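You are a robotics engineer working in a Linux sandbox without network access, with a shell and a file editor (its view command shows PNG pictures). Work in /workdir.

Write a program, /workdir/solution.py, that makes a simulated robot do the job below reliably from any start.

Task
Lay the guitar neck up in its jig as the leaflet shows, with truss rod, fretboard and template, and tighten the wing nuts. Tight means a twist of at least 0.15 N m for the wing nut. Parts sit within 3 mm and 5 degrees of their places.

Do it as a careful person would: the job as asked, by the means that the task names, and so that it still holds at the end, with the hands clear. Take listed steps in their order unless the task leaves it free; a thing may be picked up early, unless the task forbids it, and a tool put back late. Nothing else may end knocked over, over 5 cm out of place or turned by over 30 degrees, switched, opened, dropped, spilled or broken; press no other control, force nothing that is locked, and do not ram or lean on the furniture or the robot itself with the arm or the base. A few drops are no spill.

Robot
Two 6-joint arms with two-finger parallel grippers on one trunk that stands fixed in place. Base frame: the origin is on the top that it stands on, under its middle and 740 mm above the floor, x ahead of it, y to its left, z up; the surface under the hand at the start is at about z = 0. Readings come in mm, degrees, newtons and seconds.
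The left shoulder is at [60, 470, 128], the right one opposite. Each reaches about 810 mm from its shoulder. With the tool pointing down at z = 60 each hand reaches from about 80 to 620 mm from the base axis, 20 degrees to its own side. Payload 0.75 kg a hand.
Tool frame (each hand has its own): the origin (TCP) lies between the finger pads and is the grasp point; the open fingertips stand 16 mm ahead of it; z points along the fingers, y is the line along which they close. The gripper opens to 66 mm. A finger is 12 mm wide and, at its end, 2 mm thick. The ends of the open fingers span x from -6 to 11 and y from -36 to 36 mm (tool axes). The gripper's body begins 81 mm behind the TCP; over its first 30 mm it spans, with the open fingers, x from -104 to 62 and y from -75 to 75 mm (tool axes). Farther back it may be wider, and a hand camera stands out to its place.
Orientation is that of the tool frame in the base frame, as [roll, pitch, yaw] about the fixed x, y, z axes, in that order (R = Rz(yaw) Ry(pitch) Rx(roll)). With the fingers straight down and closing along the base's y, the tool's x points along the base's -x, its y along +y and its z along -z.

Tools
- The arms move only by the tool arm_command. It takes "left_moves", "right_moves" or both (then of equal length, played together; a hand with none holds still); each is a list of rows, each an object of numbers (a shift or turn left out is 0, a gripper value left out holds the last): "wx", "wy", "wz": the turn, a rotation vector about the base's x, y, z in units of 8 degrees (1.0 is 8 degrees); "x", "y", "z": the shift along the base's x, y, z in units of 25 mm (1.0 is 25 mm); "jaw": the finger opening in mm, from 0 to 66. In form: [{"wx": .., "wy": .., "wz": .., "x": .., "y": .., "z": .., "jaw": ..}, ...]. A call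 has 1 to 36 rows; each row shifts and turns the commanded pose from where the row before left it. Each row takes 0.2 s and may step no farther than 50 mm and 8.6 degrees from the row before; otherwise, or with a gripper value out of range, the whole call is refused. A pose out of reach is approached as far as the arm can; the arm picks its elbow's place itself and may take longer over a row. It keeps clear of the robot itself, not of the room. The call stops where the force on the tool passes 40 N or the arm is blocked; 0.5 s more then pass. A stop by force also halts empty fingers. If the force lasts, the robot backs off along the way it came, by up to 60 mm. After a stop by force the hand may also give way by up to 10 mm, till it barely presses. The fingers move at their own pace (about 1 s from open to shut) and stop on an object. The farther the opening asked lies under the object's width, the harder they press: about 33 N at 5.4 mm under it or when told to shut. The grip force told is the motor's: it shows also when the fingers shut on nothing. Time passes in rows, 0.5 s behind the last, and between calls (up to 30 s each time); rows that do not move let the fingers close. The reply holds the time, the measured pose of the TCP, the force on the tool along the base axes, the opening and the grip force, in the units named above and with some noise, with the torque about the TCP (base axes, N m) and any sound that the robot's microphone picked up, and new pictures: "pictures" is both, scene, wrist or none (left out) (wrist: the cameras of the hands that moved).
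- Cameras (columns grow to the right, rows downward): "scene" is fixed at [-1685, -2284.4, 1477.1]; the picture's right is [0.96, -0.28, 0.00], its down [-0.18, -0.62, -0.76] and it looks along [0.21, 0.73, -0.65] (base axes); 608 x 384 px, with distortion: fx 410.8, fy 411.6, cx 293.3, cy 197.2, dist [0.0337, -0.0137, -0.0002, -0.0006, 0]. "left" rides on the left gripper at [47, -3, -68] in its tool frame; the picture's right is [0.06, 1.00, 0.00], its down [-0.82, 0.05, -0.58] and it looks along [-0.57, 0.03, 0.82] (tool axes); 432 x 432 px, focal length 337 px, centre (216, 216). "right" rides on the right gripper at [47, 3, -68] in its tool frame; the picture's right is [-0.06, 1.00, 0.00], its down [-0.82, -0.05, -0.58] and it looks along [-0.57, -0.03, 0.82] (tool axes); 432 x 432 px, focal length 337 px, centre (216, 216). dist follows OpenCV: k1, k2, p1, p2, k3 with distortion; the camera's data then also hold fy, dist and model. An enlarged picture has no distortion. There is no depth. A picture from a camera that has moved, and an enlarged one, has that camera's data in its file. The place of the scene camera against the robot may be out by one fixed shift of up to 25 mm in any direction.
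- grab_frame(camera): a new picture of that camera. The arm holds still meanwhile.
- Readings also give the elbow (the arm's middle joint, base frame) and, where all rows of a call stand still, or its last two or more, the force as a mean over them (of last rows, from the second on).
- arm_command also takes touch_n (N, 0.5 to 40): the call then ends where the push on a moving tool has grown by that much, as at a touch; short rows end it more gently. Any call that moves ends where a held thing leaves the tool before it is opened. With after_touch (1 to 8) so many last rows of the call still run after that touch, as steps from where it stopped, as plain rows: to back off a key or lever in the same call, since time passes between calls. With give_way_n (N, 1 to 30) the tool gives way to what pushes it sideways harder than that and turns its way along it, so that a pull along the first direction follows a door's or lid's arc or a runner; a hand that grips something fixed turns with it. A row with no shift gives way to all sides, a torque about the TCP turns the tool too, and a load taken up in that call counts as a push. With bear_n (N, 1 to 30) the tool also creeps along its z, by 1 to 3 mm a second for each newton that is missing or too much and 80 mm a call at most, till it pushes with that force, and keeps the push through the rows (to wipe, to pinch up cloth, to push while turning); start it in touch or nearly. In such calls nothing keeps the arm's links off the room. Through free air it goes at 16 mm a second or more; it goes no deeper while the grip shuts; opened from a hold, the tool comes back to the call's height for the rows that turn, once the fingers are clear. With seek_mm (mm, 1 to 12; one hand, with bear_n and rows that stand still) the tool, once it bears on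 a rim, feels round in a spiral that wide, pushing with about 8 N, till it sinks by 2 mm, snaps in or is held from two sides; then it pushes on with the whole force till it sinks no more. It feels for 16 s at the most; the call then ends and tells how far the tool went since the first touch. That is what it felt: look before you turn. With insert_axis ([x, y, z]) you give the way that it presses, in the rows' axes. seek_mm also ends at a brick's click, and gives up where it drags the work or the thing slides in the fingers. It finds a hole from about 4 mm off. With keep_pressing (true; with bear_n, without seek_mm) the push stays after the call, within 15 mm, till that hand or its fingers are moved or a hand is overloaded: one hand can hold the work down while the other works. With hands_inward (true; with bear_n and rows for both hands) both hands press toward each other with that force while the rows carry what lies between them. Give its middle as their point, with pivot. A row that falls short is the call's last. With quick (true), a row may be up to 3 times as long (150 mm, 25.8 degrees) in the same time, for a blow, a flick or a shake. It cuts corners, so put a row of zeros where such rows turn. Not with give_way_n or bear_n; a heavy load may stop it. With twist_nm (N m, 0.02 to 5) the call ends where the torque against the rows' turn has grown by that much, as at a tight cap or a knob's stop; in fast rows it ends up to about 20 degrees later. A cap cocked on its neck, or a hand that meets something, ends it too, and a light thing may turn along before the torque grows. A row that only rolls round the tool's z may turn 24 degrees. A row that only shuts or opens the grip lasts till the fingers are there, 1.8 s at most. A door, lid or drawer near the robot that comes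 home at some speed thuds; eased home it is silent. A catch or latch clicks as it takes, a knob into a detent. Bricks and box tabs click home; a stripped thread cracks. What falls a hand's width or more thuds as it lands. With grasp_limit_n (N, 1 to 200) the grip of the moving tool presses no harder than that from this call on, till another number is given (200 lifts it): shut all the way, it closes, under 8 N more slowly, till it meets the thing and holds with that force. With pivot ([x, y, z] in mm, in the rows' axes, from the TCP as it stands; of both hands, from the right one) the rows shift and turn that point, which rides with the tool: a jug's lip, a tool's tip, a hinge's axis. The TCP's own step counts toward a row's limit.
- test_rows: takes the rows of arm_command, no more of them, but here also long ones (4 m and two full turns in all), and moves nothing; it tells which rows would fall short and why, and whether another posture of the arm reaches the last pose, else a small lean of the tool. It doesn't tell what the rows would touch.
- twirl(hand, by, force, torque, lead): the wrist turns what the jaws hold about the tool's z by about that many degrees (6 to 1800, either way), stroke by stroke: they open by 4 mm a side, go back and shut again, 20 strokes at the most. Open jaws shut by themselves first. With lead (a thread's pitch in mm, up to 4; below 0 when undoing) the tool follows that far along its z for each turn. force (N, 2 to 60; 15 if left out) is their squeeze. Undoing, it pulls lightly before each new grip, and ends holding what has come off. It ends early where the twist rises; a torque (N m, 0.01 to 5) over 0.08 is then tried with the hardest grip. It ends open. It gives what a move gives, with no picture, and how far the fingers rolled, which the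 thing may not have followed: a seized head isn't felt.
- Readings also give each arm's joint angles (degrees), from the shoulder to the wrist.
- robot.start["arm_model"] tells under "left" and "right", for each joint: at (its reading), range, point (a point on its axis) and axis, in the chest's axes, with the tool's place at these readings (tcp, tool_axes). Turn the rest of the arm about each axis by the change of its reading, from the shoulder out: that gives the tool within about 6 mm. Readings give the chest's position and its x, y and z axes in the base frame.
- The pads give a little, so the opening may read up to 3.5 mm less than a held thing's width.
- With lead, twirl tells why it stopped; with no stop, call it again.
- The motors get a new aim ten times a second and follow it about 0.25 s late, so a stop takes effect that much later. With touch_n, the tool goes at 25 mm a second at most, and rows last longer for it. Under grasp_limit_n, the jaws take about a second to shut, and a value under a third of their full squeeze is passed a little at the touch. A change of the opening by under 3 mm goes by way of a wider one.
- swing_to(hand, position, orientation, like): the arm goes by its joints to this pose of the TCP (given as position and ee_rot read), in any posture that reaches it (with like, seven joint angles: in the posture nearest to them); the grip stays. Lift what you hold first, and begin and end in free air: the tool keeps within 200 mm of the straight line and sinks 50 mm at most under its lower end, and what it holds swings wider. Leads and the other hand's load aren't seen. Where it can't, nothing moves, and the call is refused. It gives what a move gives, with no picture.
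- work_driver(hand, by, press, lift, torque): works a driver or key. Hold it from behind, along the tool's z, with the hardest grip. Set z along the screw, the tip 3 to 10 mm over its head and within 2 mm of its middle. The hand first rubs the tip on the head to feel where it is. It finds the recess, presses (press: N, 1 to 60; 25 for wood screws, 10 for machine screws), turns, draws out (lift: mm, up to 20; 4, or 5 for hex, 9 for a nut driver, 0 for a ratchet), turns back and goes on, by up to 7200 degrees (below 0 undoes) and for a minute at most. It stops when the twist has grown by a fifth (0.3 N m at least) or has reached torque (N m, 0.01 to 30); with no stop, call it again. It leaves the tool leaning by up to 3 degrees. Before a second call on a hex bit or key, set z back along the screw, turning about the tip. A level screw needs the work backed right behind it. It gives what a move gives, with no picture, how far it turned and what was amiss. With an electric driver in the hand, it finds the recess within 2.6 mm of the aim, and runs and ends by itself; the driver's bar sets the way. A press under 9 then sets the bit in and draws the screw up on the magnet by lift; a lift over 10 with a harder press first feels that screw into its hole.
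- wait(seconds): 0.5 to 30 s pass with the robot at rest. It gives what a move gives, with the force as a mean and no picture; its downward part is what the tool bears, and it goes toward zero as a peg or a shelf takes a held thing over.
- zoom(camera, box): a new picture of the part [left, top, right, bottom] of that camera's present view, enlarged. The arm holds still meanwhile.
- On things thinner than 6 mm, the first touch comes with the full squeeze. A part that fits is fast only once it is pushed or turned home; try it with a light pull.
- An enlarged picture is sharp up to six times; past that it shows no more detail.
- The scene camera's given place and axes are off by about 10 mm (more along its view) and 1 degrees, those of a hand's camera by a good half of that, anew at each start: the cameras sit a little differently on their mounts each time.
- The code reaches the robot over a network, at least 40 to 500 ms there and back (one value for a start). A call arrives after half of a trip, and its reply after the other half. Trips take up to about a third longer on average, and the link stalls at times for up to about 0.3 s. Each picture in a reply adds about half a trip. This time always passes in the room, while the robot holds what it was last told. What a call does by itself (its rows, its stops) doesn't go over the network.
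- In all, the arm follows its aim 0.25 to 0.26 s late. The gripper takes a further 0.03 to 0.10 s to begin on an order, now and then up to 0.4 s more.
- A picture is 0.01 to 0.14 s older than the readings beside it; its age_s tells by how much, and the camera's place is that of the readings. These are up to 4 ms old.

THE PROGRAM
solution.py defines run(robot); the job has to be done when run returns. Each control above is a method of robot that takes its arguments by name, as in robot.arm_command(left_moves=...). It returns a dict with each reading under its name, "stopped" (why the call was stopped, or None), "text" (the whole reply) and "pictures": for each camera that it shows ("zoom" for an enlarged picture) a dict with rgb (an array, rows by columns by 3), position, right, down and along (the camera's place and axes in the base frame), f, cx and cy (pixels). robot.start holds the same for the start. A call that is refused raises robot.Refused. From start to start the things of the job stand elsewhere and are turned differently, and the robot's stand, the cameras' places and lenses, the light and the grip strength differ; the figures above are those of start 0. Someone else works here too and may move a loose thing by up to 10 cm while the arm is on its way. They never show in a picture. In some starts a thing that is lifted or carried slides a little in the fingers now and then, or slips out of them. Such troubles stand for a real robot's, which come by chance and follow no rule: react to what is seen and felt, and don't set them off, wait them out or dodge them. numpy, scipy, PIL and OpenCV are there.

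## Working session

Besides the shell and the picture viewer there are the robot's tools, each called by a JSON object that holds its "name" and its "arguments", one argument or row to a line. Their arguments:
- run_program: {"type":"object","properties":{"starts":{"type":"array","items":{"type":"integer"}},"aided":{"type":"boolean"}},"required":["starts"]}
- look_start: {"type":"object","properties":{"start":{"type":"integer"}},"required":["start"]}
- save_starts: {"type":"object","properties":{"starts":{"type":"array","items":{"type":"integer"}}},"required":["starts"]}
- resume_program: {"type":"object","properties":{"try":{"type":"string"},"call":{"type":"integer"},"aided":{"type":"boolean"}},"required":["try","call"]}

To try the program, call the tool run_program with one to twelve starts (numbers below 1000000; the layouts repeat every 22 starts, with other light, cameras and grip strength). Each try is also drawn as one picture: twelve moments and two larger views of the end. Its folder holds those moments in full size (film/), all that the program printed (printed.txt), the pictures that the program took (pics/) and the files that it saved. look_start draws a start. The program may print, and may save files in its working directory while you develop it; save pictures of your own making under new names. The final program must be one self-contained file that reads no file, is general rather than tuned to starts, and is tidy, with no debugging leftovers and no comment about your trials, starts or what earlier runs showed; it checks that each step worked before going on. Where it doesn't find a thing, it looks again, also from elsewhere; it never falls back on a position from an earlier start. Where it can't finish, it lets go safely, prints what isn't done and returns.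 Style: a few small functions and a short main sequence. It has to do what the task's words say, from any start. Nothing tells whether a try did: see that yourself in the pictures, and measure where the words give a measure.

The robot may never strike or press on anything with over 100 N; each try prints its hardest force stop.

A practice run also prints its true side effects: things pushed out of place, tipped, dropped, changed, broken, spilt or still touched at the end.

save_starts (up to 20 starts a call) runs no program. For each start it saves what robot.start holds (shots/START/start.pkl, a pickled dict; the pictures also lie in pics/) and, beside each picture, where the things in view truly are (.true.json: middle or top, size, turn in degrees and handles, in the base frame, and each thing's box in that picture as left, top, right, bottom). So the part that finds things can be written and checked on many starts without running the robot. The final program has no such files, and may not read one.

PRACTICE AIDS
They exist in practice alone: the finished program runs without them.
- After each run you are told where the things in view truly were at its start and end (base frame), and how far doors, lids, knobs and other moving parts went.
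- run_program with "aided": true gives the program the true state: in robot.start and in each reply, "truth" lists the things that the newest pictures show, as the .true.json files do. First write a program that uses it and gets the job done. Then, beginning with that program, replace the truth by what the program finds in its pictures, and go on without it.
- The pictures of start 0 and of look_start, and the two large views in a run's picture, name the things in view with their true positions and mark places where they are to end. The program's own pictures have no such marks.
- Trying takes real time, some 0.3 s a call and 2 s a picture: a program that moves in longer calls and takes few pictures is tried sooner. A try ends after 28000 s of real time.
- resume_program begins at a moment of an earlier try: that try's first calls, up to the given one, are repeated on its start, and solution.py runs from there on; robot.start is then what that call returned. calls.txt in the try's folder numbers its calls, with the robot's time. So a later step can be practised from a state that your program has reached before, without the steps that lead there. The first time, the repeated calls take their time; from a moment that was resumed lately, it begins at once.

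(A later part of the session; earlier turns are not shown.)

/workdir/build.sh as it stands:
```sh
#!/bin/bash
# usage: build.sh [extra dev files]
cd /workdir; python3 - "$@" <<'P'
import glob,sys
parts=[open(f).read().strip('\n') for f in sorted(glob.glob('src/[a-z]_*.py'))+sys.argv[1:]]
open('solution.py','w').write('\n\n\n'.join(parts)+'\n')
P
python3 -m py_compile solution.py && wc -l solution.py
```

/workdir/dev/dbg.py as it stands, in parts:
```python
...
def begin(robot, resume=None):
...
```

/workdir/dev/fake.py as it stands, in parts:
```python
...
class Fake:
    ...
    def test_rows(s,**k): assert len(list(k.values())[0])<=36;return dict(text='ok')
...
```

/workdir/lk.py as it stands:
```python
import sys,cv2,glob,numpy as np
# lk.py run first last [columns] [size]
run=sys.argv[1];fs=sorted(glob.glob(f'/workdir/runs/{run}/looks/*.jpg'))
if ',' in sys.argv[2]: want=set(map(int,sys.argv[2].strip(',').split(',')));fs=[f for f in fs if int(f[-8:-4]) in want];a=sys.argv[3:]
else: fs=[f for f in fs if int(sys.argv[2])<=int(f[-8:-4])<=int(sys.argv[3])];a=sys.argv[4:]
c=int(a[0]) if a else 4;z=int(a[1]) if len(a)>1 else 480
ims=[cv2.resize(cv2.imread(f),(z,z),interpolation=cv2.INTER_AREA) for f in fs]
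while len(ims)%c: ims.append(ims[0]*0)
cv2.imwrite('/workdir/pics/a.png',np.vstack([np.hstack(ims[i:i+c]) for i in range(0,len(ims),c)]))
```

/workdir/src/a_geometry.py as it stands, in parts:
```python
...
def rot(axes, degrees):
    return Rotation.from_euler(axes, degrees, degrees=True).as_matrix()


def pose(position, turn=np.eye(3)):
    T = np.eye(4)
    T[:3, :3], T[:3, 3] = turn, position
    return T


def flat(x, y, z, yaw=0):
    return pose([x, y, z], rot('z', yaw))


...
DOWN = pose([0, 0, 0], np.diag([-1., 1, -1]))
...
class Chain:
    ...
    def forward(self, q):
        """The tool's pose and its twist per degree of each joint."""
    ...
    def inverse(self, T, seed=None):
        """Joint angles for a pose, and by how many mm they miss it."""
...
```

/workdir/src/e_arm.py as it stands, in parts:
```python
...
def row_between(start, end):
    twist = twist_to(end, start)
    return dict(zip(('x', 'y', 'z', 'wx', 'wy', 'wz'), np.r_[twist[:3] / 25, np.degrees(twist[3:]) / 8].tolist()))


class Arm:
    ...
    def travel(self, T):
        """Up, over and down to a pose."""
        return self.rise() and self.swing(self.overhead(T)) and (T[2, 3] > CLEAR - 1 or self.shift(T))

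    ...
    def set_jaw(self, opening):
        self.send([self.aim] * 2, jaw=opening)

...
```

```bash
cd /workdir; cat src/i_nuts.py src/j_main.py; cat dev/dbg.py dev/x4.py dev/ed.py dev/lk.py dev/sv.py
```

```text
# ---------------------------------------------------------------- screwing the nuts down

CLAMP_HEIGHT = JIG_TOP + NECK_THICK + BOARD_THICK
NUT_DOWN, THREAD_TOP, PITCH = CLAMP_HEIGHT + BAR_THICK, STUD_TOP - 6.5, 1
STROKE_END = 155            # the wrist's roll at which each stroke ends
SNUG, TIGHT = .2, .3        # N m


def rolled(arm, aim, roll):
    return np.r_[aim[:5], roll * arm.clockwise]


def nut_grip(world, nut):
    """The tool's pose on the hub of a nut that sits on its stud, with the fingertips well clear of the bar."""
    height = world.value[nut][2, 3]
    return raised(world[nut], max(2.5, NUT_DOWN + 5 - height)) @ DOWN @ flat(0, 0, -FINGER_TIP)


def turn_nut(world, arm, nut, torque, step=24):
    """Shuts the fingers and turns the nut clockwise, pressing it on while it is high. Tells whether the twist rose."""
    start, press = arm.roll, 3 * (world.value[nut][2, 3] > THREAD_TOP - 1.5)
    end = rolled(arm, arm.sunk(press), STROKE_END)
    aims = np.linspace(arm.aim, end, 2 + int((STROKE_END - start) / step))
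    if press:
        aims[1:, :5] = end[:5]
    arm.send(aims[:36], jaw=0, quick=True, twist_nm=torque)
    angle = arm.roll - start
    world.value[nut] = world.value[nut] @ flat(0, 0, -angle / 360 * PITCH, -angle)
    return 'torque' in (arm.stopped or '')


def wind_back(world, arm, nut):
    """Opens the fingers, turns the wrist back clear of the wings and comes down round the hub again."""
    if arm.adrift:
        arm.set_jaw(54)
        arm.lift(20)
    q = arm.joints_for(nut_grip(world, nut), arm.aim)
    q = rolled(arm, q, (q[5] * arm.clockwise + 160) % 180 - 160)
    arm.send([arm.aim, rolled(arm, q - RUN_UP, arm.roll), q - RUN_UP], jaw=54, quick=True)
    tool = nut_grip(world, nut)
    arm.settle(min((tool, tool @ flat(0, 0, 0, 180)), key=lambda T: abs(yaw_of(inv(arm.tool) @ T))), 1.5, tries=3)


def sits_on_stud(world, arm, nut):
    """Looks how high a nut sits on its stud and how it is turned."""
    if arm.opening < 50:
        arm.set_jaw(54)
    return arm.inspect(nut, spread([.1, .1, 2], [.05, .05, 1]), zoom=50)


def screw_down(world, arm, nut, gap):
    """Turns a nut stroke by stroke till it should be gap over the bar. Tells whether the twist rose before that."""
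    while world.value[nut][2, 3] > NUT_DOWN + gap:
        wind_back(world, arm, nut)
        if turn_nut(world, arm, nut, SNUG):
            return True
        if not holds(arm, nut):
            break
    return False


def start_nut(world, arms, nut, seat):
    """Puts a nut on its stud and runs it down till it nearly touches the bar. Gives the arm that did it."""
    for _ in range(3):
        arm = present(world, arms, nut, seat)[0]
        yaw = yaw_of(inv(world['jig']) @ world[nut])
        world.put(nut, seat.pose @ flat(0, 0, 0, yaw), spread([.2, .2, .5], [.3, .3, 2]), 'jig')
        turn_nut(world, arm, nut, SNUG)
        for _ in range(4):
            screw_down(world, arm, nut, 1.2)
            if not sits_on_stud(world, arm, nut):
                break
            if world.value[nut][2, 3] < NUT_DOWN + 3:
                let_go(world, arm, nut)
                return arm
        recover(world, arms, arm, nut)
    raise Trouble(f'{nut} does not go on its stud')


def tighten(world, arms, arm, nut):
    """Tightens a nut; it counts as tight when it lies on the bar and a slow turn from a fresh grip meets the twist."""
    clear_the_way(arms, arm)
    arm.travel(min((raised(nut_grip(world, nut), 30) @ flat(0, 0, 0, spin) for spin in (0, 180)), key=arm.strain))
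    for _ in range(5):
        if sits_on_stud(world, arm, nut) and screw_down(world, arm, nut, -3) and sits_on_stud(world, arm, nut):
            wind_back(world, arm, nut)
            if turn_nut(world, arm, nut, TIGHT, step=2) and holds(arm, nut) and sits_on_stud(world, arm, nut):
                if world.value[nut][2, 3] < NUT_DOWN + 3:
                    return let_go(world, arm, nut)
    raise Trouble(f'{nut} does not get tight')
# ---------------------------------------------------------------- the job

ANY_WAY = range(0, 360, 30)
NECK_SEAT = Seat('jig', flat(NECK_X, 0, JIG_TOP), 10)
ROD_SEAT = Seat('neck', flat(-93.5, 0, NECK_THICK - 10.5), 10.5, fall=6.5)
PIN_SEATS = [Seat('neck', flat(x, y, NECK_THICK - 10.5), 10.5, ANY_WAY) for x, y in PIN_HOLES]
BOARD_SEAT = Seat('neck', flat(BOARD_X, 0, NECK_THICK), 16)
TEMPLATE_SEAT = Seat('neck', flat(TEMPLATE_X, 0, HEAD_THICK), 10, blind=True)
BAR_SEATS = [Seat('jig', flat(x, 0, CLAMP_HEIGHT), STUD_TOP - CLAMP_HEIGHT, [0, 180]) for x, _ in STUDS[::2]]
NUT_SEATS = [Seat('jig', flat(x, y, THREAD_TOP), STUD_TOP - THREAD_TOP, ANY_WAY) for x, y in STUDS]


def in_turn(world, arms, parts, seats):
    """Pairs each seat with the nearest of the like parts that are left, if can be one that a single arm can bring."""
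    parts = list(parts)
    for seat in seats:
        place = world[seat.base] @ seat.pose
        targets = [place @ flat(0, 0, 0, spin) for spin in seat.spins]
        parts.sort(key=lambda part: (plan(world, arms, part, targets, part in NUTS) is None,
                                     norm(world[part][:2, 3] - place[:2, 3])))
        yield parts.pop(0), seat


def fit_pins(world, arms):
    """Sets both pins; if their block had to be carried over, it goes back to where it stood."""
    for pin, seat in zip(PINS, PIN_SEATS):
        fit_in(world, arms, pin, seat)
    if 'block' in world.homes:
        move_to(world, arms, 'block', world.homes['block'][:1])


def fit_bars(world, arms):
    for bar, seat in in_turn(world, arms, BARS, BAR_SEATS):
        fit_in(world, arms, bar, seat)


def fit_nuts(world, arms):
    """Runs all four nuts down before it tightens any, so that the bars stay level."""
    started = [(start_nut(world, arms, nut, seat), nut) for nut, seat in in_turn(world, arms, NUTS, NUT_SEATS)]
    for arm, nut in reversed(started):
        tighten(world, arms, arm, nut)


def clear_hands(world, arms):
    """Lays back whatever is still held, and takes both hands out of the way."""
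    for arm in arms:
        for part in world.parts():
            if world.parent[part] == arm.hand and holds(arm, part):
                arm.lift(45)
                put_down(world, arm, part, world.homes[part][-1])
        if arm.opening < 50:
            arm.set_jaw(54)
        arm.park()


STEPS = {
    'finding the parts': find_all,
    'neck': lambda world, arms: fit_in(world, arms, 'neck', NECK_SEAT),
    'truss rod': lambda world, arms: fit_in(world, arms, 'rod', ROD_SEAT),
    'pins': fit_pins,
    'fretboard': lambda world, arms: fit_in(world, arms, 'board', BOARD_SEAT),
    'template': lambda world, arms: fit_in(world, arms, 'template', TEMPLATE_SEAT),
    'clamp bars': fit_bars,
    'wing nuts': fit_nuts}


def run(robot):
    chains = {hand: Chain(robot.start, hand) for hand in SIDE}
    world = World(chains, {hand: chains[hand].home for hand in SIDE})
    arms, left_to_do = [Arm(robot, world, hand) for hand in SIDE], list(STEPS)
    try:
        for name, step in STEPS.items():
            step(world, arms)
            left_to_do.remove(name)
    except (Trouble, robot.Refused) as trouble:
        print(f'Stopped: {trouble}. Not done: {", ".join(left_to_do)}.')
    clear_hands(world, arms)
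# ================================================================ development only
import pickle, time, traceback, os, sys
np.set_printoptions(precision=2, suppress=True, linewidth=200)
cv2.setNumThreads(1)
LOG = dict(n=0, t=0, pics=0)
def say(*a): print(f"[{LOG['n']} {LOG['t']:.0f}s]", *a, flush=True)
def deg(d): return np.r_[d[:3], np.degrees(d[3:])]
def short(T): return f'({T[0,3]:.1f},{T[1,3]:.1f},{T[2,3]:.1f} yaw {yaw_of(T):.2f} tilt {tilt_of(T):.2f})'
class Spy:
    def __init__(s, robot): s.robot, s.start, s.Refused = robot, robot.start, robot.Refused; s.last = robot.start
    def __getattr__(s, name):
        def call(**k):
            try: r = getattr(s.robot, name)(**k)
            except s.robot.Refused as e: LOG['n'] += 1; say('REFUSED', name, str(e)[:200]); raise
            LOG['n'] += 1; LOG['t'] = r.get('time', LOG['t'])
            if 'left_position' in r: s.last = r
            if r.get('truth'): LOG['truth'] = r['truth']
            extra = [l for l in r.get('text', '').split('\n') if l and not l.startswith(('time', 'left_', 'right_', 'left joints', 'right joints', 'chest', 'truth'))] if name not in ('grab_frame', 'zoom') else []
            if r.get('stopped') or extra: say('NOTE', name, r.get('stopped'), ' / '.join(extra)[:300])
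            return r
        return call
def overlay(w, pic, z=1., text=''):
    im = cv2.resize(pic.rgb, None, fx=z, fy=z, interpolation=cv2.INTER_CUBIC)
    for n in w.parts() + [pic.hand]:
        sh = pic.fingers if n in SIDE else SHAPES[kind_of(n)]
        px, nm, sl, col, dk = visible_edges(pic, sh, w.relative(n, (pic.hand, 'camera'))[0], [] if n in SIDE else w.solids(pic, n))
        if not len(px): continue
        m, o, _ = find_edges(pic, px, nm, col, dk, 3); ok = ((m > .15) & (abs(o) < 1.5)).any(1)
        for u, g in zip(px, ok): cv2.circle(im, tuple(np.int32(u * z * 8 - 4)), 6, (0, 255, 0) if g else (255, 0, 255), -1, cv2.LINE_AA, 3)
    im = np.ascontiguousarray(im[::-1, ::-1]); cv2.putText(im, text, (3, 12), 0, .42, (255, 255, 0), 1); return im
def wrap(owner, name, after):
    old = owner[name] if isinstance(owner, dict) else getattr(owner, name)
    def new(*a, **k):
        r = old(*a, **k); after(r, *a, **k); return r
    if isinstance(owner, dict): owner[name] = new
    else: setattr(owner, name, new)
def _develop(p, arm, data): p.rgb = data['rgb']; p.raw = (data, arm.opening, arm.bench); p.fresh = True
wrap(Arm, 'develop', _develop)
NAMES = dict(neck='routed neck', rod='truss rod', board='drilled', template='peghead', bar='clamp bar', block='pin block', pin='locating', nut='wing nut')
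def true_of(arm, part):
    c = arm.world[part][:3, 3]; ts = [t for t in LOG.get('truth') or [] if t['name'].startswith(NAMES[kind_of(part)])]
    if not ts: return ''
    t = min(ts, key=lambda t: norm(np.array(t['centre']) - c)); return f"TRUE {part} {t['centre']} yaw {t['yaw']} tilt {t['tilt']} z {t['foot_top_z']} est {short(arm.world[part])}"
def _see(w, picture, parts=None):
    if not getattr(picture, 'fresh', False): return _old_see(w, picture, parts)
    snap = w.snapshot(); r = _old_see(w, picture, parts); tag = f"{LOG['n']:04d}"
    os.makedirs('looks', exist_ok=True)
    if parts is None: pickle.dump((snap, picture.raw, picture.hand, picture.joints), open(f"looks/{tag}.pkl", 'wb'))
    cv2.imwrite(f"looks/{tag}.jpg", overlay(w, picture, 1.25, f"{LOG['n']} {picture.hand}")[..., ::-1])
    held = [f'{n} in hand moved {deg(twist_to(w.value[n], snap[0][n]))}' for n in w.parts() if w.parent[n] in SIDE]
    say('look' if parts is None else 'relook', picture.hand, ' '.join(f'{n}:{v:.2f}' for n, v in r.items() if v is not None), *held)
    return r
_old_see = World.see; World.see = _see
def _unfresh(old):
    def new(world, pictures, *a):
        for p in pictures: p.fresh = False
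        if len(pictures) == 1: os.makedirs('looks', exist_ok=True); pickle.dump((world.snapshot(), pictures[0].raw, pictures[0].hand, pictures[0].joints), open(f"looks/{LOG['n']:04d}.pkl", 'wb')); cv2.imwrite(f"looks/{LOG['n']:04d}.jpg", pictures[0].rgb[::-1, ::-1, ::-1])
        return old(world, pictures, *a)
    return new
locate = _unfresh(locate)
wrap(Arm, 'inspect', lambda r, arm, part, *a, **k: LOG.get('truth') and say('   ', true_of(arm, part)))
def _settle(r, arm, T, *a, **k): say('settle', arm.hand, deg(twist_to(T, arm.tool)), 'lag', arm.lag)
wrap(Arm, 'settle', _settle)
def state(arm):
    l = arm.robot.last; h = arm.hand
    return f"tool {arm.tool[:3,3]} give {deg(twist_to(arm.chain.forward(arm.world.joints[h] - arm.lag)[0], arm.chain.forward(arm.aim)[0]))} F {l[h+'_wrist_force']} M {l[h+'_moment']} w {arm.opening}"
wrap(Arm, 'lower', lambda r, arm, d, **k: say(f'lower {d:.1f}', state(arm)))
wrap(Arm, 'set_jaw', lambda r, arm, o: say(f'jaw {o}', state(arm)))
G = globals()
wrap(G, 'feel_round', lambda r, arm, *a: say('felt', state(arm)))
wrap(G, 'search', lambda r, *a: say('search', ' '.join(f'{s:.2f}:{T[0,3]:.0f},{T[1,3]:.0f},{yaw_of(T):.0f}' for s, T in r[:6])))
wrap(G, 'survey', lambda r, *a: pickle.dump([(p.raw, p.hand, p.joints) for p in r] + [a[0][0].robot.start], open(f"survey_{LOG['n']}.pkl", 'wb')))
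wrap(G, 'locate', lambda r, w, p, parts, *a: say('locate', *[f'{n} {short(w[n])}' for n in parts if n not in r], 'MISSING' * bool(r), *r))
wrap(G, 'plan', lambda r, w, arms, part, *a, **k: say('plan', part, short(w[part]), r and (r.arm.hand, short(r.leaning @ DOWN), short(r.target))))
wrap(G, 'take', lambda r, w, way, part: say('TAKE', part, r))
wrap(G, 'insert', lambda r, w, arm, part, seat: say('INSERT', part, r, deg(twist_to(w.relative(part, seat.base)[0], seat.pose))))
wrap(Arm, 'lift', lambda r, arm, d, **k: say(f'lift {d:.1f}', state(arm)))
_assume = World.assume
def assume(w, name, to, T, dev):
    if to not in SIDE: say('found at', name, deg(twist_to(w.relative(name, to)[0], T)))
    _assume(w, name, to, T, dev)
World.assume = assume
wrap(G, 'is_seated', lambda r, w, arm, part, seat: say('SEATED', part, r, deg(twist_to(w.value[part], seat.pose))))
wrap(G, 'fit_in', lambda r, w, arms, part, seat: checkpoint(w, arms, part))
wrap(G, 'move_to', lambda r, w, arms, part, places: checkpoint(w, arms, 'SET DOWN ' + part + short(w[part])))
wrap(STEPS, 'finding the parts', lambda r, w, arms: checkpoint(w, arms, 'survey'))
wrap(G, 'recover', lambda r, w, arms, arm, part: say('RECOVERED', part))
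def rstate(arm): return state(arm) + f' roll {arm.roll:.1f}'
wrap(G, 'sweep', lambda r, *a: say('sweep', f'{r[0]:.2f}', r[1], r[2]))
wrap(G, 'turn_nut', lambda r, w, arm, nut, torque, **k: say('TURN', nut, torque, r, f'z {w.value[nut][2,3] - NUT_DOWN:.1f}', rstate(arm)))
wrap(G, 'sits_on_stud', lambda r, w, arm, nut: say('ON STUD', nut, r, f'z {w.value[nut][2,3] - NUT_DOWN:.1f}', true_of(arm, BARS[int(np.argmin([norm(w[b][:3,3] - w[nut][:3,3]) for b in BARS]))]) if LOG.get('truth') else ''))
wrap(G, 'start_nut', lambda r, w, arms, nut, seat: checkpoint(w, arms, 'started ' + nut))
wrap(G, 'tighten', lambda r, w, arms, arm, nut: checkpoint(w, arms, 'TIGHT ' + nut))
wrap(G, 'preview', lambda r, w, arms, seat: say('neck at', deg(twist_to(w.value['neck'], NECK_SEAT.pose))))
def checkpoint(world, arms, tag):
    pickle.dump((world.snapshot(), arms[0].robot.start, [{k: v for k, v in a.__dict__.items() if k not in ('robot', 'world', 'chain')} for a in arms], dict(LOG), arms[0].world.homes), open(f"cp_{LOG['n']}.pkl", 'wb'))
    say('CHECKPOINT', tag, f'cpu {time.process_time():.0f}')
def begin(robot, resume=None):
    robot = Spy(robot)
    if resume: snap, robot.start, states, log, homes = pickle.load(open(resume, 'rb')); LOG.update(log)
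    pickle.dump([robot.start], open('start.pkl', 'wb'))
    chains = {hand: Chain(robot.start, hand) for hand in SIDE}
    world = World(chains, {hand: chains[hand].home for hand in SIDE}); arms = [Arm(robot, world, hand) for hand in SIDE]
    if resume:
        world.restore(snap); world.homes = {k: v if isinstance(v, list) else [v] for k, v in homes.items()}
        for a, s in zip(arms, states): a.__dict__.update(s)
    return world, arms
def run(robot):
    world, arms = begin(robot)
    try:
        for name, step in STEPS.items(): step(world, arms)
        say('ALL DONE')
    except Exception: traceback.print_exc()
    clear_hands(world, arms)
exec(open('/workdir/dev/lib.py').read())
def load(path):
    d=pickle.load(open(path,'rb'));st=d[-1];ch={h:Chain(st,h) for h in SIDE}
    w=World(ch,{h:ch[h].home.copy() for h in SIDE});P=[]
    for (data,op,bench),h,q in d[:-1]:
        p=Picture(data,h,q,op,bench);p.rgb=data['rgb'];P.append(p)
    return w,P
def look(run,n):
    snap,(data,op,bench),h,q=pickle.load(open(f'/workdir/runs/{run}/looks/{n:04d}.pkl','rb'))
    st=pickle.load(open(sorted(glob.glob(f'/workdir/runs/{run}/survey_*.pkl')+glob.glob(f'/workdir/runs/{run}/start.pkl'))[0],'rb'))[-1];ch={g:Chain(st,g) for g in SIDE}
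    w=World(ch,{g:ch[g].home.copy() for g in SIDE});w.restore(snap);p=Picture(data,h,q,op,bench);p.rgb=data['rgb'];w.follow(h,q)
    return w,p
def crop(w,p,part,mm=22,out=400,at=(0,0,13)):
    c=apply(w.relative(part,(p.hand,'camera'))[0],at);u=p.project(c);r=mm*p.f/c[2];z=out/2/r
    M=np.array([[z,0,out/2-z*(u[0]-.5)-.5],[0,z,out/2-z*(u[1]-.5)-.5]]);im=cv2.warpAffine(p.rgb,M,(out,out),flags=cv2.INTER_CUBIC)
    for n in w.parts():
        px,nm,sl,col,dk=visible_edges(p,SHAPES[kind_of(n)],w.relative(n,(p.hand,'camera'))[0],w.solids(p,n))
        if not len(px): continue
        m,o,_=find_edges(p,px,nm,col,dk,3);ok=((m>.15)&(abs(o)<1.5)).any(1)
        for v,g in zip(px,ok): cv2.circle(im,tuple(np.int32(((v-u)*z+out/2-.5)*8)),10,(0,255,0) if g else (255,0,255),-1,cv2.LINE_AA,3)
    return np.ascontiguousarray(im[::-1,::-1])cat: dev/ed.py: No such file or directory
cat: dev/lk.py: No such file or directory
```

```bash
cd /workdir; cat ed.py lk.py dev/lib.py dev/fake.py dev/x5.py dev/z2.py dev/x6.py; ls runs | tail -30
```

```text
def sub(path,old,new,count=1):
    p='/workdir/'+path;s=open(p).read();assert old in s,(path,old[:60]);open(p,'w').write(s.replace(old,new) if count==0 else s.replace(old,new,count))
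def block(path,start,end,new):
    p='/workdir/'+path;s=open(p).read();i=s.index(start);j=len(s) if end is None else s.index(end,i+1);open(p,'w').write(s[:i]+new+s[j:])
import sys,cv2,glob,numpy as np
# lk.py run first last [columns] [size]
run=sys.argv[1];fs=sorted(glob.glob(f'/workdir/runs/{run}/looks/*.jpg'))
if ',' in sys.argv[2]: want=set(map(int,sys.argv[2].strip(',').split(',')));fs=[f for f in fs if int(f[-8:-4]) in want];a=sys.argv[3:]
else: fs=[f for f in fs if int(sys.argv[2])<=int(f[-8:-4])<=int(sys.argv[3])];a=sys.argv[4:]
c=int(a[0]) if a else 4;z=int(a[1]) if len(a)>1 else 480
ims=[cv2.resize(cv2.imread(f),(z,z),interpolation=cv2.INTER_AREA) for f in fs]
while len(ims)%c: ims.append(ims[0]*0)
cv2.imwrite('/workdir/pics/a.png',np.vstack([np.hstack(ims[i:i+c]) for i in range(0,len(ims),c)]))
import glob,pickle,time,json,sys
for _f in sorted(glob.glob('/workdir/src/[a-y]_*.py')): exec(compile(open(_f).read(),_f,'exec'))
np.set_printoptions(precision=2,suppress=True,linewidth=200)
def save(name,im): cv2.imwrite('/workdir/pics/'+name,np.ascontiguousarray(im[...,::-1]))
def tile(ims,c):
    ims=list(ims)
    while len(ims)%c: ims.append(np.zeros_like(ims[0]))
    return np.vstack([np.hstack(ims[i:i+c]) for i in range(0,len(ims),c)])
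def cam_pose(p): return pose(p['position'],Rotation.from_matrix(np.array([p['right'],p['down'],p['along']]).T).as_matrix())
def old(run):
    log=pickle.load(open(f'/workdir/runs/{run}/log.pkl','rb'));ch={h:Chain(log[0][2],h) for h in SIDE};raw=[]
    for i,(n,k,r) in enumerate(log):
        if 'left_position' in r: last=r
        for c,p in (r.get('pictures') or {}).items():
            h=k.get('camera') if c=='zoom' else c
            if h!='scene': raw.append((p,h,last,c=='zoom',i))
    bench={h:bench_colour([p['rgb'] for p,g,_,z,_ in raw if g==h and not z]) for h in SIDE};P=[]
    for p,h,r,z,i in raw:
        q=ch[h].inverse(cam_pose(p)@inv(given_mount(h)),np.array(r[h+'_joint angles'])[JOINTS])[0]
        pic=Picture(p,h,q,r[h+'_width'],bench[h]);pic.rgb=p['rgb'];pic.zoom=z;pic.i=i;P.append(pic)
    return World(ch,{h:ch[h].home.copy() for h in SIDE}),P
def overlay(w,pic,z=1.,text='',parts=None):
    im=cv2.resize(pic.rgb,None,fx=z,fy=z,interpolation=cv2.INTER_CUBIC)
    for n in (parts or w.parts())+[pic.hand]:
        sh=pic.fingers if n in SIDE else SHAPES[kind_of(n)]
        px,nm,sl,col,dk=visible_edges(pic,sh,w.relative(n,(pic.hand,'camera'))[0],[] if n in SIDE else w.solids(pic,n))
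        if not len(px): continue
        m,o,_=find_edges(pic,px,nm,col,dk,3);ok=((m>.15)&(abs(o)<1.5)).any(1)
        for u,g in zip(px,ok): cv2.circle(im,tuple(np.int32(u*z*8-4)),6,(0,255,0) if g else (255,0,255),-1,cv2.LINE_AA,3)
    im=np.ascontiguousarray(im[::-1,::-1]);cv2.putText(im,text,(3,12),0,.42,(255,255,0),1);return im
def truth(s):
    out={}
    for f in glob.glob(f'/workdir/shots/{s}/pics/*.true.json'):
        d=json.load(open(f))
        for t in (d if isinstance(d,list) else d['things']): out[(t['name'],tuple(t['centre']))]=t
    return out
# dry run against a crude stand-in robot, only to catch coding errors before a real try
import runpy,pickle,sys,os,numpy as np
os.makedirs('/tmp/fake',exist_ok=True);os.chdir('/tmp/fake')
S=runpy.run_path('/workdir/solution.py');G=S['run'].__globals__;globals().update({k:v for k,v in G.items() if not k.startswith('__')})
class Refused(Exception): pass
class Fake:
    Refused=Refused
    def __init__(s):
        s.start=pickle.load(open('/workdir/shots/0/start.pkl','rb'));s.ch={h:Chain(s.start,h) for h in SIDE};s.q={h:s.ch[h].home.copy() for h in SIDE};s.w={h:66 for h in SIDE};s.t=0;s.width=6
    def reply(s):
        r=dict(stopped=None,text='',time=s.t,pictures={})
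        for h in SIDE:
            T=s.ch[h].forward(s.q[h])[0];r.update({h+'_position':T[:3,3],h+'_ee_rot':Rotation.from_matrix(T[:3,:3]).as_euler('xyz',degrees=True),h+'_joint angles':np.insert(s.q[h],2,0),h+'_width':s.w[h],h+'_wrist_force':[0,0,0],h+'_moment':[0,0,0]})
        return r
    def arm_command(s,**k):
        for h in SIDE:
            rows=k.get(h+'_moves',[]);assert len(rows)<=36
            for r in rows:
                d=np.array([r.get(a,0) for a in('x','y','z','wx','wy','wz')])*np.r_[[25]*3,[np.radians(8)]*3];m=3 if k.get('quick') else 1
                assert norm(d[:3])<50*m and np.degrees(norm(d[3:]))<8.6*m,d
                s.q[h],miss=s.ch[h].inverse(moved(s.ch[h].forward(s.q[h])[0],d),s.q[h]);s.t+=.2
                if miss>1 or abs(s.q[h][5])>175: print('FAKE miss',miss,s.q[h])
                if 'jaw' in r: s.w[h]=max(r['jaw'],s.width);s.t+=.5
        s.t+=.8;r=s.reply()
        if 'twist_nm' in k:
            s.n=getattr(s,'n',0)+1
            if s.n>41 and (s.n%2 or k['twist_nm']>.25): r['stopped']='the torque grew'
        return r
    def test_rows(s,**k): assert len(list(k.values())[0])<=36;return dict(text='ok')
    def twirl(s,**k): return s.reply()
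    def swing_to(s,hand,position,orientation,like): s.q[hand]=np.array(like)[JOINTS];s.t+=2;return s.reply()
    def grab_frame(s,camera,key=None):
        C=s.ch[camera].forward(s.q[camera])[0]@given_mount(camera);p=dict(s.start['pictures'][camera]);p.update(position=C[:3,3],right=C[:3,0],down=C[:3,1],along=C[:3,2]);s.t+=1;return dict(pictures={key or camera:p},text='')
    def zoom(s,camera,box): assert min(box)>=0 and max(box)<=432;return s.grab_frame(camera,'zoom')
R=Fake()
L={'0':dict(jig=(368,165,-90),neck=(237,136,-89),board=(536,351,-90),rod=(473,351,-90),template=(486,-149,-90),block=(378,-266,-69),bar0=(626,-204,58),bar1=(515,47,-86),nut0=(348,555,33),nut1=(402,608,105),nut2=(190,330,0),nut3=(75,620,40)),
'1':dict(jig=(368,-35,-90),neck=(145,-12,89),board=(536,150,-90),rod=(473,150,-90),template=(560,-380,-69),block=(233,-484,-100),bar0=(658,-300,155),bar1=(260,-146,178),nut0=(608,231,64),nut1=(185,500,105),nut2=(301,410,0),nut3=(75,620,40))}[sys.argv[1]]
def locate(w,p,parts,*a,**k):
    for part in parts:
        if part not in w.parts(): x,y,a=L[part.replace(' ','')];w.put(part,flat(x,y,LIES_AT.get(part,0),a),spread(1,1))
    return []
G['locate']=locate;World.see_nut=lambda *a:True;World.see=lambda s,p,parts=None:{n:1. for n in s.parts()};World.match=lambda *a:1.;G['overlay']=lambda *a:np.zeros((4,4,3),np.uint8)
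_t=G['take']
def take(w,way,part): R.width=GRIPS[kind_of(part)].width;return _t(w,way,part)
G['take']=take
if len(sys.argv)>2: G['which']=lambda r:int(sys.argv[2])
S['run'](R)
def err(world, part, seat): return deg(twist_to(world.relative(part, seat.base)[0], seat.pose))
def wiggle(arm, offsets):
    offsets = np.array(offsets, float); T, J = arm.chain.forward(arm.aim)
    angles = offsets / norm(J[:2, 3:5], axis=0)
    return [arm.aim + np.r_[0, 0, 0, a - BACKLASH[3:5] / 2, 0] for a in angles]
def rosette(arm, A=4., n=35):
    k = np.arange(1, n + 1); s = A * np.sin(np.pi * k / 2) * np.minimum(1, .6 + k / 30); th = np.pi * k / n
    return wiggle(arm, np.c_[s * np.cos(th), s * np.sin(th)]) + [arm.aim]
def raster(arm, A=4., B=3., n=35):
    k = np.arange(1, n + 1)
    return wiggle(arm, np.c_[A * np.sin(np.pi * k / 2), np.interp(k, [0, n / 3, n], [0, B, -B])]) + [arm.aim]
def bench_search(world, arms, arm, part, seat, offsets, hows):
    def touch(dx, dy):
        s = seat._replace(pose=flat(dx, dy, 0) @ seat.pose); line_up(world, arms, arm, part, s)
        arm.lower(err(world, part, seat)[2] - seat.depth + 3.5, step=3); e = err(world, part, seat); say('TOUCH', dx, dy, e, f'give {arm.give:.1f}'); return e
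    def out(tag):
        e0 = err(world, part, seat); arm.lower(3); e = err(world, part, seat); say('RESULT', part, tag, 'IN' if e[2] < seat.depth - 3 else 'out', e0, e, rstate(arm)); arm.lift(28)
    for k, (dx, dy) in enumerate(offsets):
        for how in hows:
            if not holds(arm, part): say('LOST'); return
            if touch(dx, dy)[2] > seat.depth - 2.2:
                if how == 'seek':
                    r = arm.robot.arm_command(**{arm.hand + '_moves': [{'x': 0}] * 2}, bear_n=6, seek_mm=4); arm.read(r); arm.aim, arm.adrift = world.joints[arm.hand] - arm.lag, True
                elif how == 'steps':
                    for q in rosette(arm)[:14]:
                        arm.send([q]); say('  step', err(world, part, seat), f'give {arm.give:.1f}', arm.robot.last[arm.hand + '_wrist_force'])
                else: arm.send(G[how](arm))
                out(f'{how} {dx} {dy}')
            else: out(f'direct {dx} {dy}'); break
def probe(robot, arm, rnd):
    out = []
    arm.travel(flat(300, 400 * SIDE[arm.hand], 200) @ DOWN)
    here = arm.chain.forward(arm.aim)[0]
    for k in range(150):
        tilt, lean, z = rnd.choice([0, 0, -30, -15, 15, 30]), rnd.choice([0, 0, -12, 12]), rnd.choice([19, 19, 60, 150])
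        if k % 5:
            az = rnd.uniform(-100, 95) * SIDE[arm.hand]; pts = [arm.shoulder[:2] + r * np.array([np.cos(np.radians(az)), np.sin(np.radians(az))]) for r in range(270, 59, -7)]
        else:
            y = rnd.uniform(-80, 300) * SIDE[arm.hand]; pts = [np.array([x, y]) for x in range(260, 39, -7)]; az = np.degrees(np.arctan2(*(pts[0] - arm.shoulder[:2])[::-1]))
        R = rot('z', az + rnd.uniform(-150, 150)) @ rot('xy', [lean, tilt]) @ DOWN[:3, :3]
        Ts = [pose([*p, z], R) for p in pts]; mid = moved(here, twist_to(Ts[0], here) / 2); mid[:2, 3] = arm.shoulder[:2] + 300 * np.array([np.cos(np.radians(az / 2)), np.sin(np.radians(az / 2))]); mid[2, 3] = 200
        Ts = [mid] + Ts
        try: r = robot.test_rows(**{arm.hand + '_moves': [row_between(a, b) for a, b in zip([here] + Ts, Ts)]})
        except robot.Refused as e: r = str(e)
        out.append((arm.hand, Ts, r))
    pickle.dump(out, open('probe.pkl', 'wb')); print(out[0][2], out[1][2])
def run(robot):
    world, arms = begin(robot); rnd = np.random.default_rng(int(abs(robot.start['left_position'][0]) * 100))
    def offs(radii): return [tuple((r * np.array([np.cos(a), np.sin(a)])).round(1)) for r in radii for a in [rnd.uniform(0, 6.28)]]
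    try:
        probe(robot, arms[int(rnd.random() < .3)], rnd)
    except Exception: traceback.print_exc()
    try:
        find_all(world, arms)
        nut, seat = next(in_turn(world, arms, NUTS, NUT_SEATS))
        seats = [seat._replace(pose=seat.pose @ flat(0, 0, 0, spin)) for spin in seat.spins]; targets = [world['jig'] @ s.pose for s in seats]
        way = fetch(world, arms, nut, targets, True); seat = next(s for s, t in zip(seats, targets) if t is way.target); arm = way.arm
        bring(world, arm, nut, raised(way.target, 32))
        bench_search(world, arms, arm, nut, seat, [(0, 0), (0, 0)], ['rosette'])
        bench_search(world, arms, arm, nut, seat, offs([1.2, 1.7, 2.2]), ['rosette', 'raster', 'seek'])
        bench_search(world, arms, arm, nut, seat, offs([3.5]), ['steps'])
        arm.lift(45); put_down(world, arm, nut, world.homes[nut][-1])
    except Exception: traceback.print_exc()
    try:
        fit_in(world, arms, 'neck', NECK_SEAT)
        part, seat = 'template', TEMPLATE_SEAT
        preview(world, arms, seat)
        arm = fetch(world, arms, part, [world['neck'] @ seat.pose]).arm
        bring(world, arm, part, raised(world['neck'] @ seat.pose, 35))
        bench_search(world, arms, arm, part, seat, [(0, 0)], ['rosette'])
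        bench_search(world, arms, arm, part, seat, offs([1.5, 2.2]), ['rosette', 'raster', 'seek'])
    except Exception: traceback.print_exc()
exec(open('/workdir/dev/sv.py').read())
ims=[]
for run,nut,ns in (('015_start3','nut 2',(43,53,59,62,74,86,98,110)),('015_start9','nut 2',None),('015_start5','nut 0',None)):
    if ns is None: ns=[int(l[1:].split()[0]) for l in open(f'/workdir/runs/{run}/printed.txt') if ' look left' in l and nut+':' in l][2::3][:6]
    for n in ns:
        w,p=look(run,n); w.see(p); im=crop(w,p,nut,24,320,(0,0,10)); cv2.putText(im,f'{run[4:]} {n}',(3,14),0,.5,(255,255,0),1); ims.append(im)
save('a.png',tile(ims,5))
def run(robot):
    world, arms = begin(robot); rnd = np.random.default_rng(int(abs(robot.start['left_position'][0]) * 100)); arm = arms[0]; out = []
    arm.travel(flat(300, 400, 200) @ DOWN)
    for k in range(260):
        az, spin = rnd.uniform(-100, 60), rnd.uniform(-170, 170)
        away, across = rnd.uniform(-5, 50), rnd.normal(0, 8)
        R = rot('z', az) @ rot('xy', [across, away]) @ rot('z', spin) @ DOWN[:3, :3]
        z = rnd.choice([15, 19, 19, 30, 55])
        Ts = [pose([*(arm.shoulder[:2] + r * np.array([np.cos(np.radians(az)), np.sin(np.radians(az))])), z], R) for r in [260] + list(range(215, 70, -5))]
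        q, miss = arm.chain.inverse(Ts[0])
        if miss > .1 or abs(q[5]) > 172: continue
        path = [arm.chain.forward(a)[0] for a in np.linspace(arm.aim, q, 7)] + Ts[1:]
        try: r = robot.test_rows(left_moves=[row_between(a, b) for a, b in zip(path, path[1:])])['text']
        except robot.Refused as e: r = str(e)
        out.append(('left', path[1:], r))
    pickle.dump(out, open('probe.pkl', 'wb'))
005_start9
006_start0
006_start22
006_start44
006_start66
007_start2
008_start2
008_start5
009_start2
009_start5
010_start2
011_start2
011_start5
012_start0
012_start2
012_start4
012_start8
013_start0
013_start1
013_start12
013_start2
014_start2
015_start3
015_start5
015_start7
015_start9
016_start3
016_start5
016_start7
016_start9
```

View /workdir/pics/a.png

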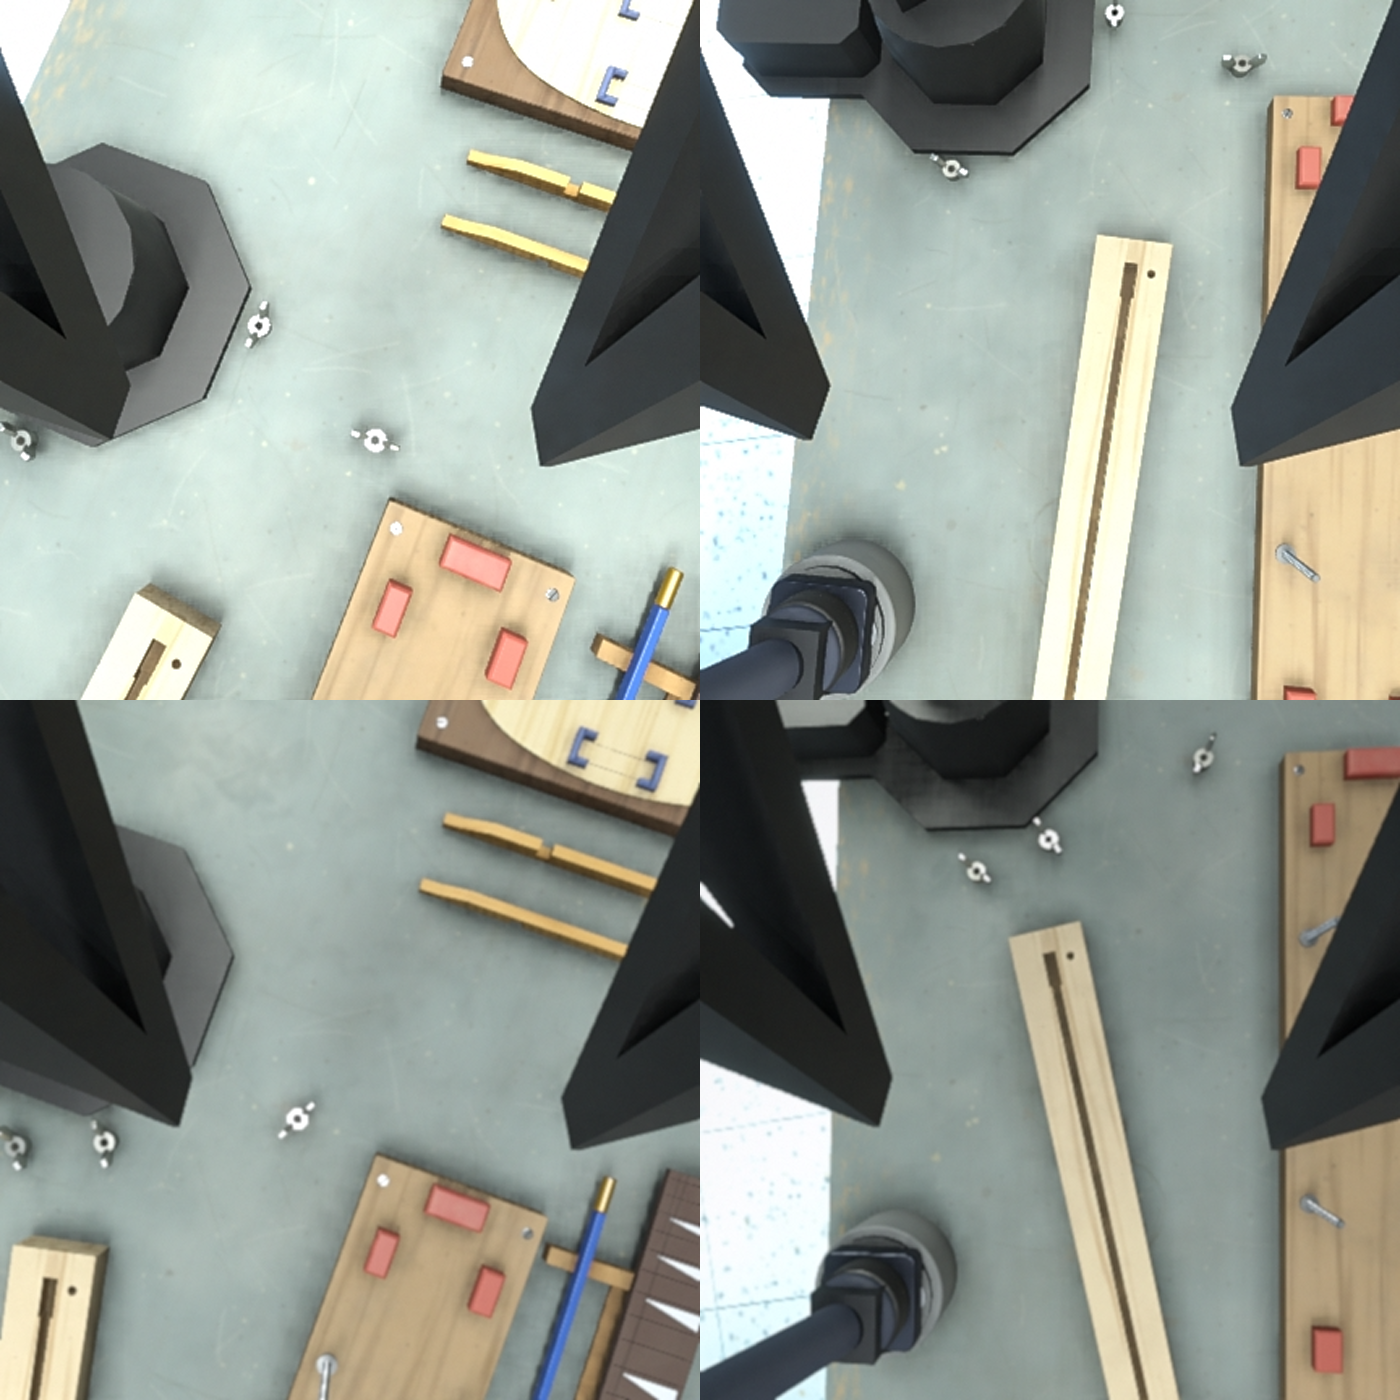

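```bash
cd /workdir; cat dev/z6.py dev/z7.py; cat > dev/x6.py <<'E'
def run(robot):
    world, arms = begin(robot); rnd = np.random.default_rng(int(abs(robot.start['left_position'][0]) * 100)); arm = arms[0]
    arm.travel(flat(300, 400, 200) @ DOWN)
    for jaw in (66, 24):
        arm.set_jaw(jaw)
        for az in (-90, -60, 10):
          for spin in (0, 45, 90, 135, -90):
            for away in (0, 15, 30):
              res = []
              for z in (16.5, 30):
                R = rot('z', az) @ rot('y', away) @ rot('z', spin) @ DOWN[:3, :3]
                rs = [260] + list(range(200, 80, -5))
                Ts = [pose([*(arm.shoulder[:2] + r * np.array([np.cos(np.radians(az)), np.sin(np.radians(az))])), z], R) for r in rs]
                q, miss = arm.chain.inverse(Ts[0])
                if miss > .1 or abs(q[5]) > 172: continue
                path = [arm.chain.forward(a)[0] for a in np.linspace(arm.aim, q, 7)] + Ts[1:]
                try: r = robot.test_rows(left_moves=[row_between(a, b) for a, b in zip(path, path[1:])])['text']
                except robot.Refused as e: r = str(e)
                res.append(r[:230].replace('\n', ' '))
              print(jaw, az, spin, away, res)
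E
./build.sh dev/dbg.py dev/x6.py
```

```text
exec(open('/workdir/dev/lib.py').read())
import re,collections
D=[];why=collections.Counter();sh=np.array([60,470])
for f in glob.glob('/workdir/runs/016*/probe.pkl'):
    for hand,Ts,t in pickle.load(open(f,'rb')):
        m=re.search(r'\(row (\d+): (.*?); short by ([\d.]+)',t);why[m[2] if m else t[:60]]+=1
        k=int(m[1]) if m else len(Ts);T=Ts[k-1];d=T[:2,3]-sh;az=np.degrees(np.arctan2(d[1],d[0]));R=rot('z',-az)@T[:3,:3]@DOWN[:3,:3]
        away=np.degrees(np.arctan2(R[0,2],R[2,2]));across=np.degrees(np.arcsin(-R[1,2]));R2=(rot('xy',[across,away]).T@R);spin=np.degrees(np.arctan2(R2[1,0],R2[0,0]))
        D.append((norm(d),away,across,spin,T[2,3],az,m[2] if m else 'ok',T,k))
print(why);pickle.dump(D,open('/workdir/dev/probe2.pkl','wb'))
print('rows: away bins; cols |spin| bins; median r at failure, z<=19')
for a in range(-5,50,10):
    print(a,end='\t')
    for s in range(0,170,20):
        v=[d[0] for d in D if a<=d[1]<a+10 and s<=abs(d[3])<s+20 and d[4]<20 and d[8]>7];j=sum(1 for d in D if a<=d[1]<a+10 and s<=abs(d[3])<s+20 and d[4]<20 and 'joint' in d[6])
        print(f'{np.median(v):.0f}({min(v):.0f}-{max(v):.0f}){"j%d"%j if j else ""}' if v else '-',end='\t')
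    print()
exec(open('/workdir/dev/sv.py').read())
ims=[]
for s in (3,5):
    w,P=load(glob.glob(f'/workdir/runs/015_start{s}/survey_*.pkl')[0])
    ims+=[cv2.resize(P[k].rgb[::-1,::-1],(700,700),interpolation=cv2.INTER_CUBIC) for k in (3,4)]
save('a.png',tile(ims,2))
1683 solution.py
```

{"name": "run_program", "arguments": {
  "starts": [3],
  "aided": true
}}

```text
start 3: the program ran to its end; ended at 62 s after 183 calls; force stops 0; side effects: none; picture: runs/017_start3/film.png
truly, at the start (base frame, mm): routed neck blank middle [174.0, -31.0, 13.0], turned -95.0 degrees; truss rod middle [474.0, 230.0, 17.0], turned -93.0 degrees; drilled fretboard middle [537.0, 226.0, 15.0], turned -93.0 degrees; peghead template middle [554.0, -281.0, 15.0], turned -76.0 degrees; clamp bar middle [510.0, -55.0, 8.0], turned -93.0 degrees; clamp bar middle [514.0, -125.0, 8.0], turned 78.0 degrees; pin block middle [320.0, -359.0, 9.0], turned -87.0 degrees; fretboard rest middle [512.0, 227.0, 6.0], turned -93.0 degrees; leaflet middle [692.0, 72.0, 133.0], turned -90.0 degrees
truly, at the end (base frame, mm): routed neck blank middle [174.0, -31.0, 13.0], turned -95.0 degrees; truss rod middle [474.0, 230.0, 17.0], turned -93.0 degrees; drilled fretboard middle [537.0, 226.0, 15.0], turned -93.0 degrees; peghead template middle [554.0, -281.0, 15.0], turned -76.0 degrees; clamp bar middle [510.0, -55.0, 8.0], turned -93.0 degrees; clamp bar middle [514.0, -125.0, 8.0], turned 78.0 degrees; upper cross brace middle [368.0, 605.0, 8.0], turned 0.0 degrees; lower cross brace middle [368.0, 655.0, 8.0], turned 0.0 degrees; fretboard rest middle [512.0, 227.0, 6.0], turned -93.0 degrees; pin block middle [320.0, -359.0, 9.0], turned -87.0 degrees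; leaflet middle [692.0, 72.0, 133.0], turned -90.0 degrees
26, 27, 28, 29, 30 (row 17: the arm would meet the robot's body; short by 7.0 mm and 0.0 degrees; no clear posture reaches the last pose from here)", "left hand would fall short: row 17, 18, 19, 20, 21, 22, 23, 24, 25, 26, 27, 28, 29, 30 (row 17: the arm would meet the robot's body; short by 6.0 mm and 0.0 degrees; no clear posture reaches the last pose from here)"]
24 10 135 15 ["left hand would fall short: row 20, 21, 22, 23, 24, 25, 26, 27, 28, 29, 30 (row 20: the arm would meet the robot's body; short by 7.0 mm and 0.0 degrees; no clear posture reaches the last pose from here)", "left hand would fall short: row 20, 21, 22, 23, 24, 25, 26, 27, 28, 29, 30 (row 20: the arm would meet the robot's body; short by 5.0 mm and 0.0 degrees; no clear posture reaches the last pose from here)"]
24 10 135 30 ["left hand would fall short: row 23, 24, 25, 26, 27, 28, 29, 30 (row 23: the arm would meet the robot's body; short by 7.0 mm and 0.0 degrees; no clear posture reaches the last pose from here)", "left hand would fall short: row 23, 24, 25, 26, 27, 28, 29, 30 (row 23: the arm would meet the robot's body; short by 7.0 mm and 0.0 degrees; no clear posture reaches the last pose from here)"]
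24 10 -90 0 ["left hand would fall short: row 17, 18, 19, 20, 21, 22, 23, 24, 25, 26, 27, 28, 29, 30 (row 17: the arm would meet the robot's body; short by 5.0 mm and 0.0 degrees; no clear posture reaches the last pose from here)", "left hand would fall short: row 17, 18, 19, 20, 21, 22, 23, 24, 25, 26, 27, 28, 29, 30 (row 17: the arm would meet the robot's body; short by 4.0 mm and 0.0 degrees; no clear posture reaches the last pose from here)"]
24 10 -90 15 ["left hand would fall short: row 20, 21, 22, 23, 24, 25, 26, 27, 28, 29, 30 (row 20: the arm would meet the robot's body; short by 7.0 mm and 0.0 degrees; no clear posture reaches the last pose from here)", "left hand would fall short: row 20, 21, 22, 23, 24, 25, 26, 27, 28, 29, 30 (row 20: the arm would meet the robot's body; short by 7.0 mm and 0.0 degrees; no clear posture reaches the last pose from here)"]
24 10 -90 30 ["left hand would fall short: row 21, 22, 23, 24, 25, 26, 27, 28, 29, 30 (row 21: the arm would meet the robot's body; short by 3.0 mm and 0.0 degrees; no clear posture reaches the last pose from here)", "left hand would fall short: row 21, 22, 23, 24, 25, 26, 27, 28, 29, 30 (row 21: the arm would meet the robot's body; short by 4.0 mm and 0.0 degrees; no clear posture reaches the last pose from here)"]
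```

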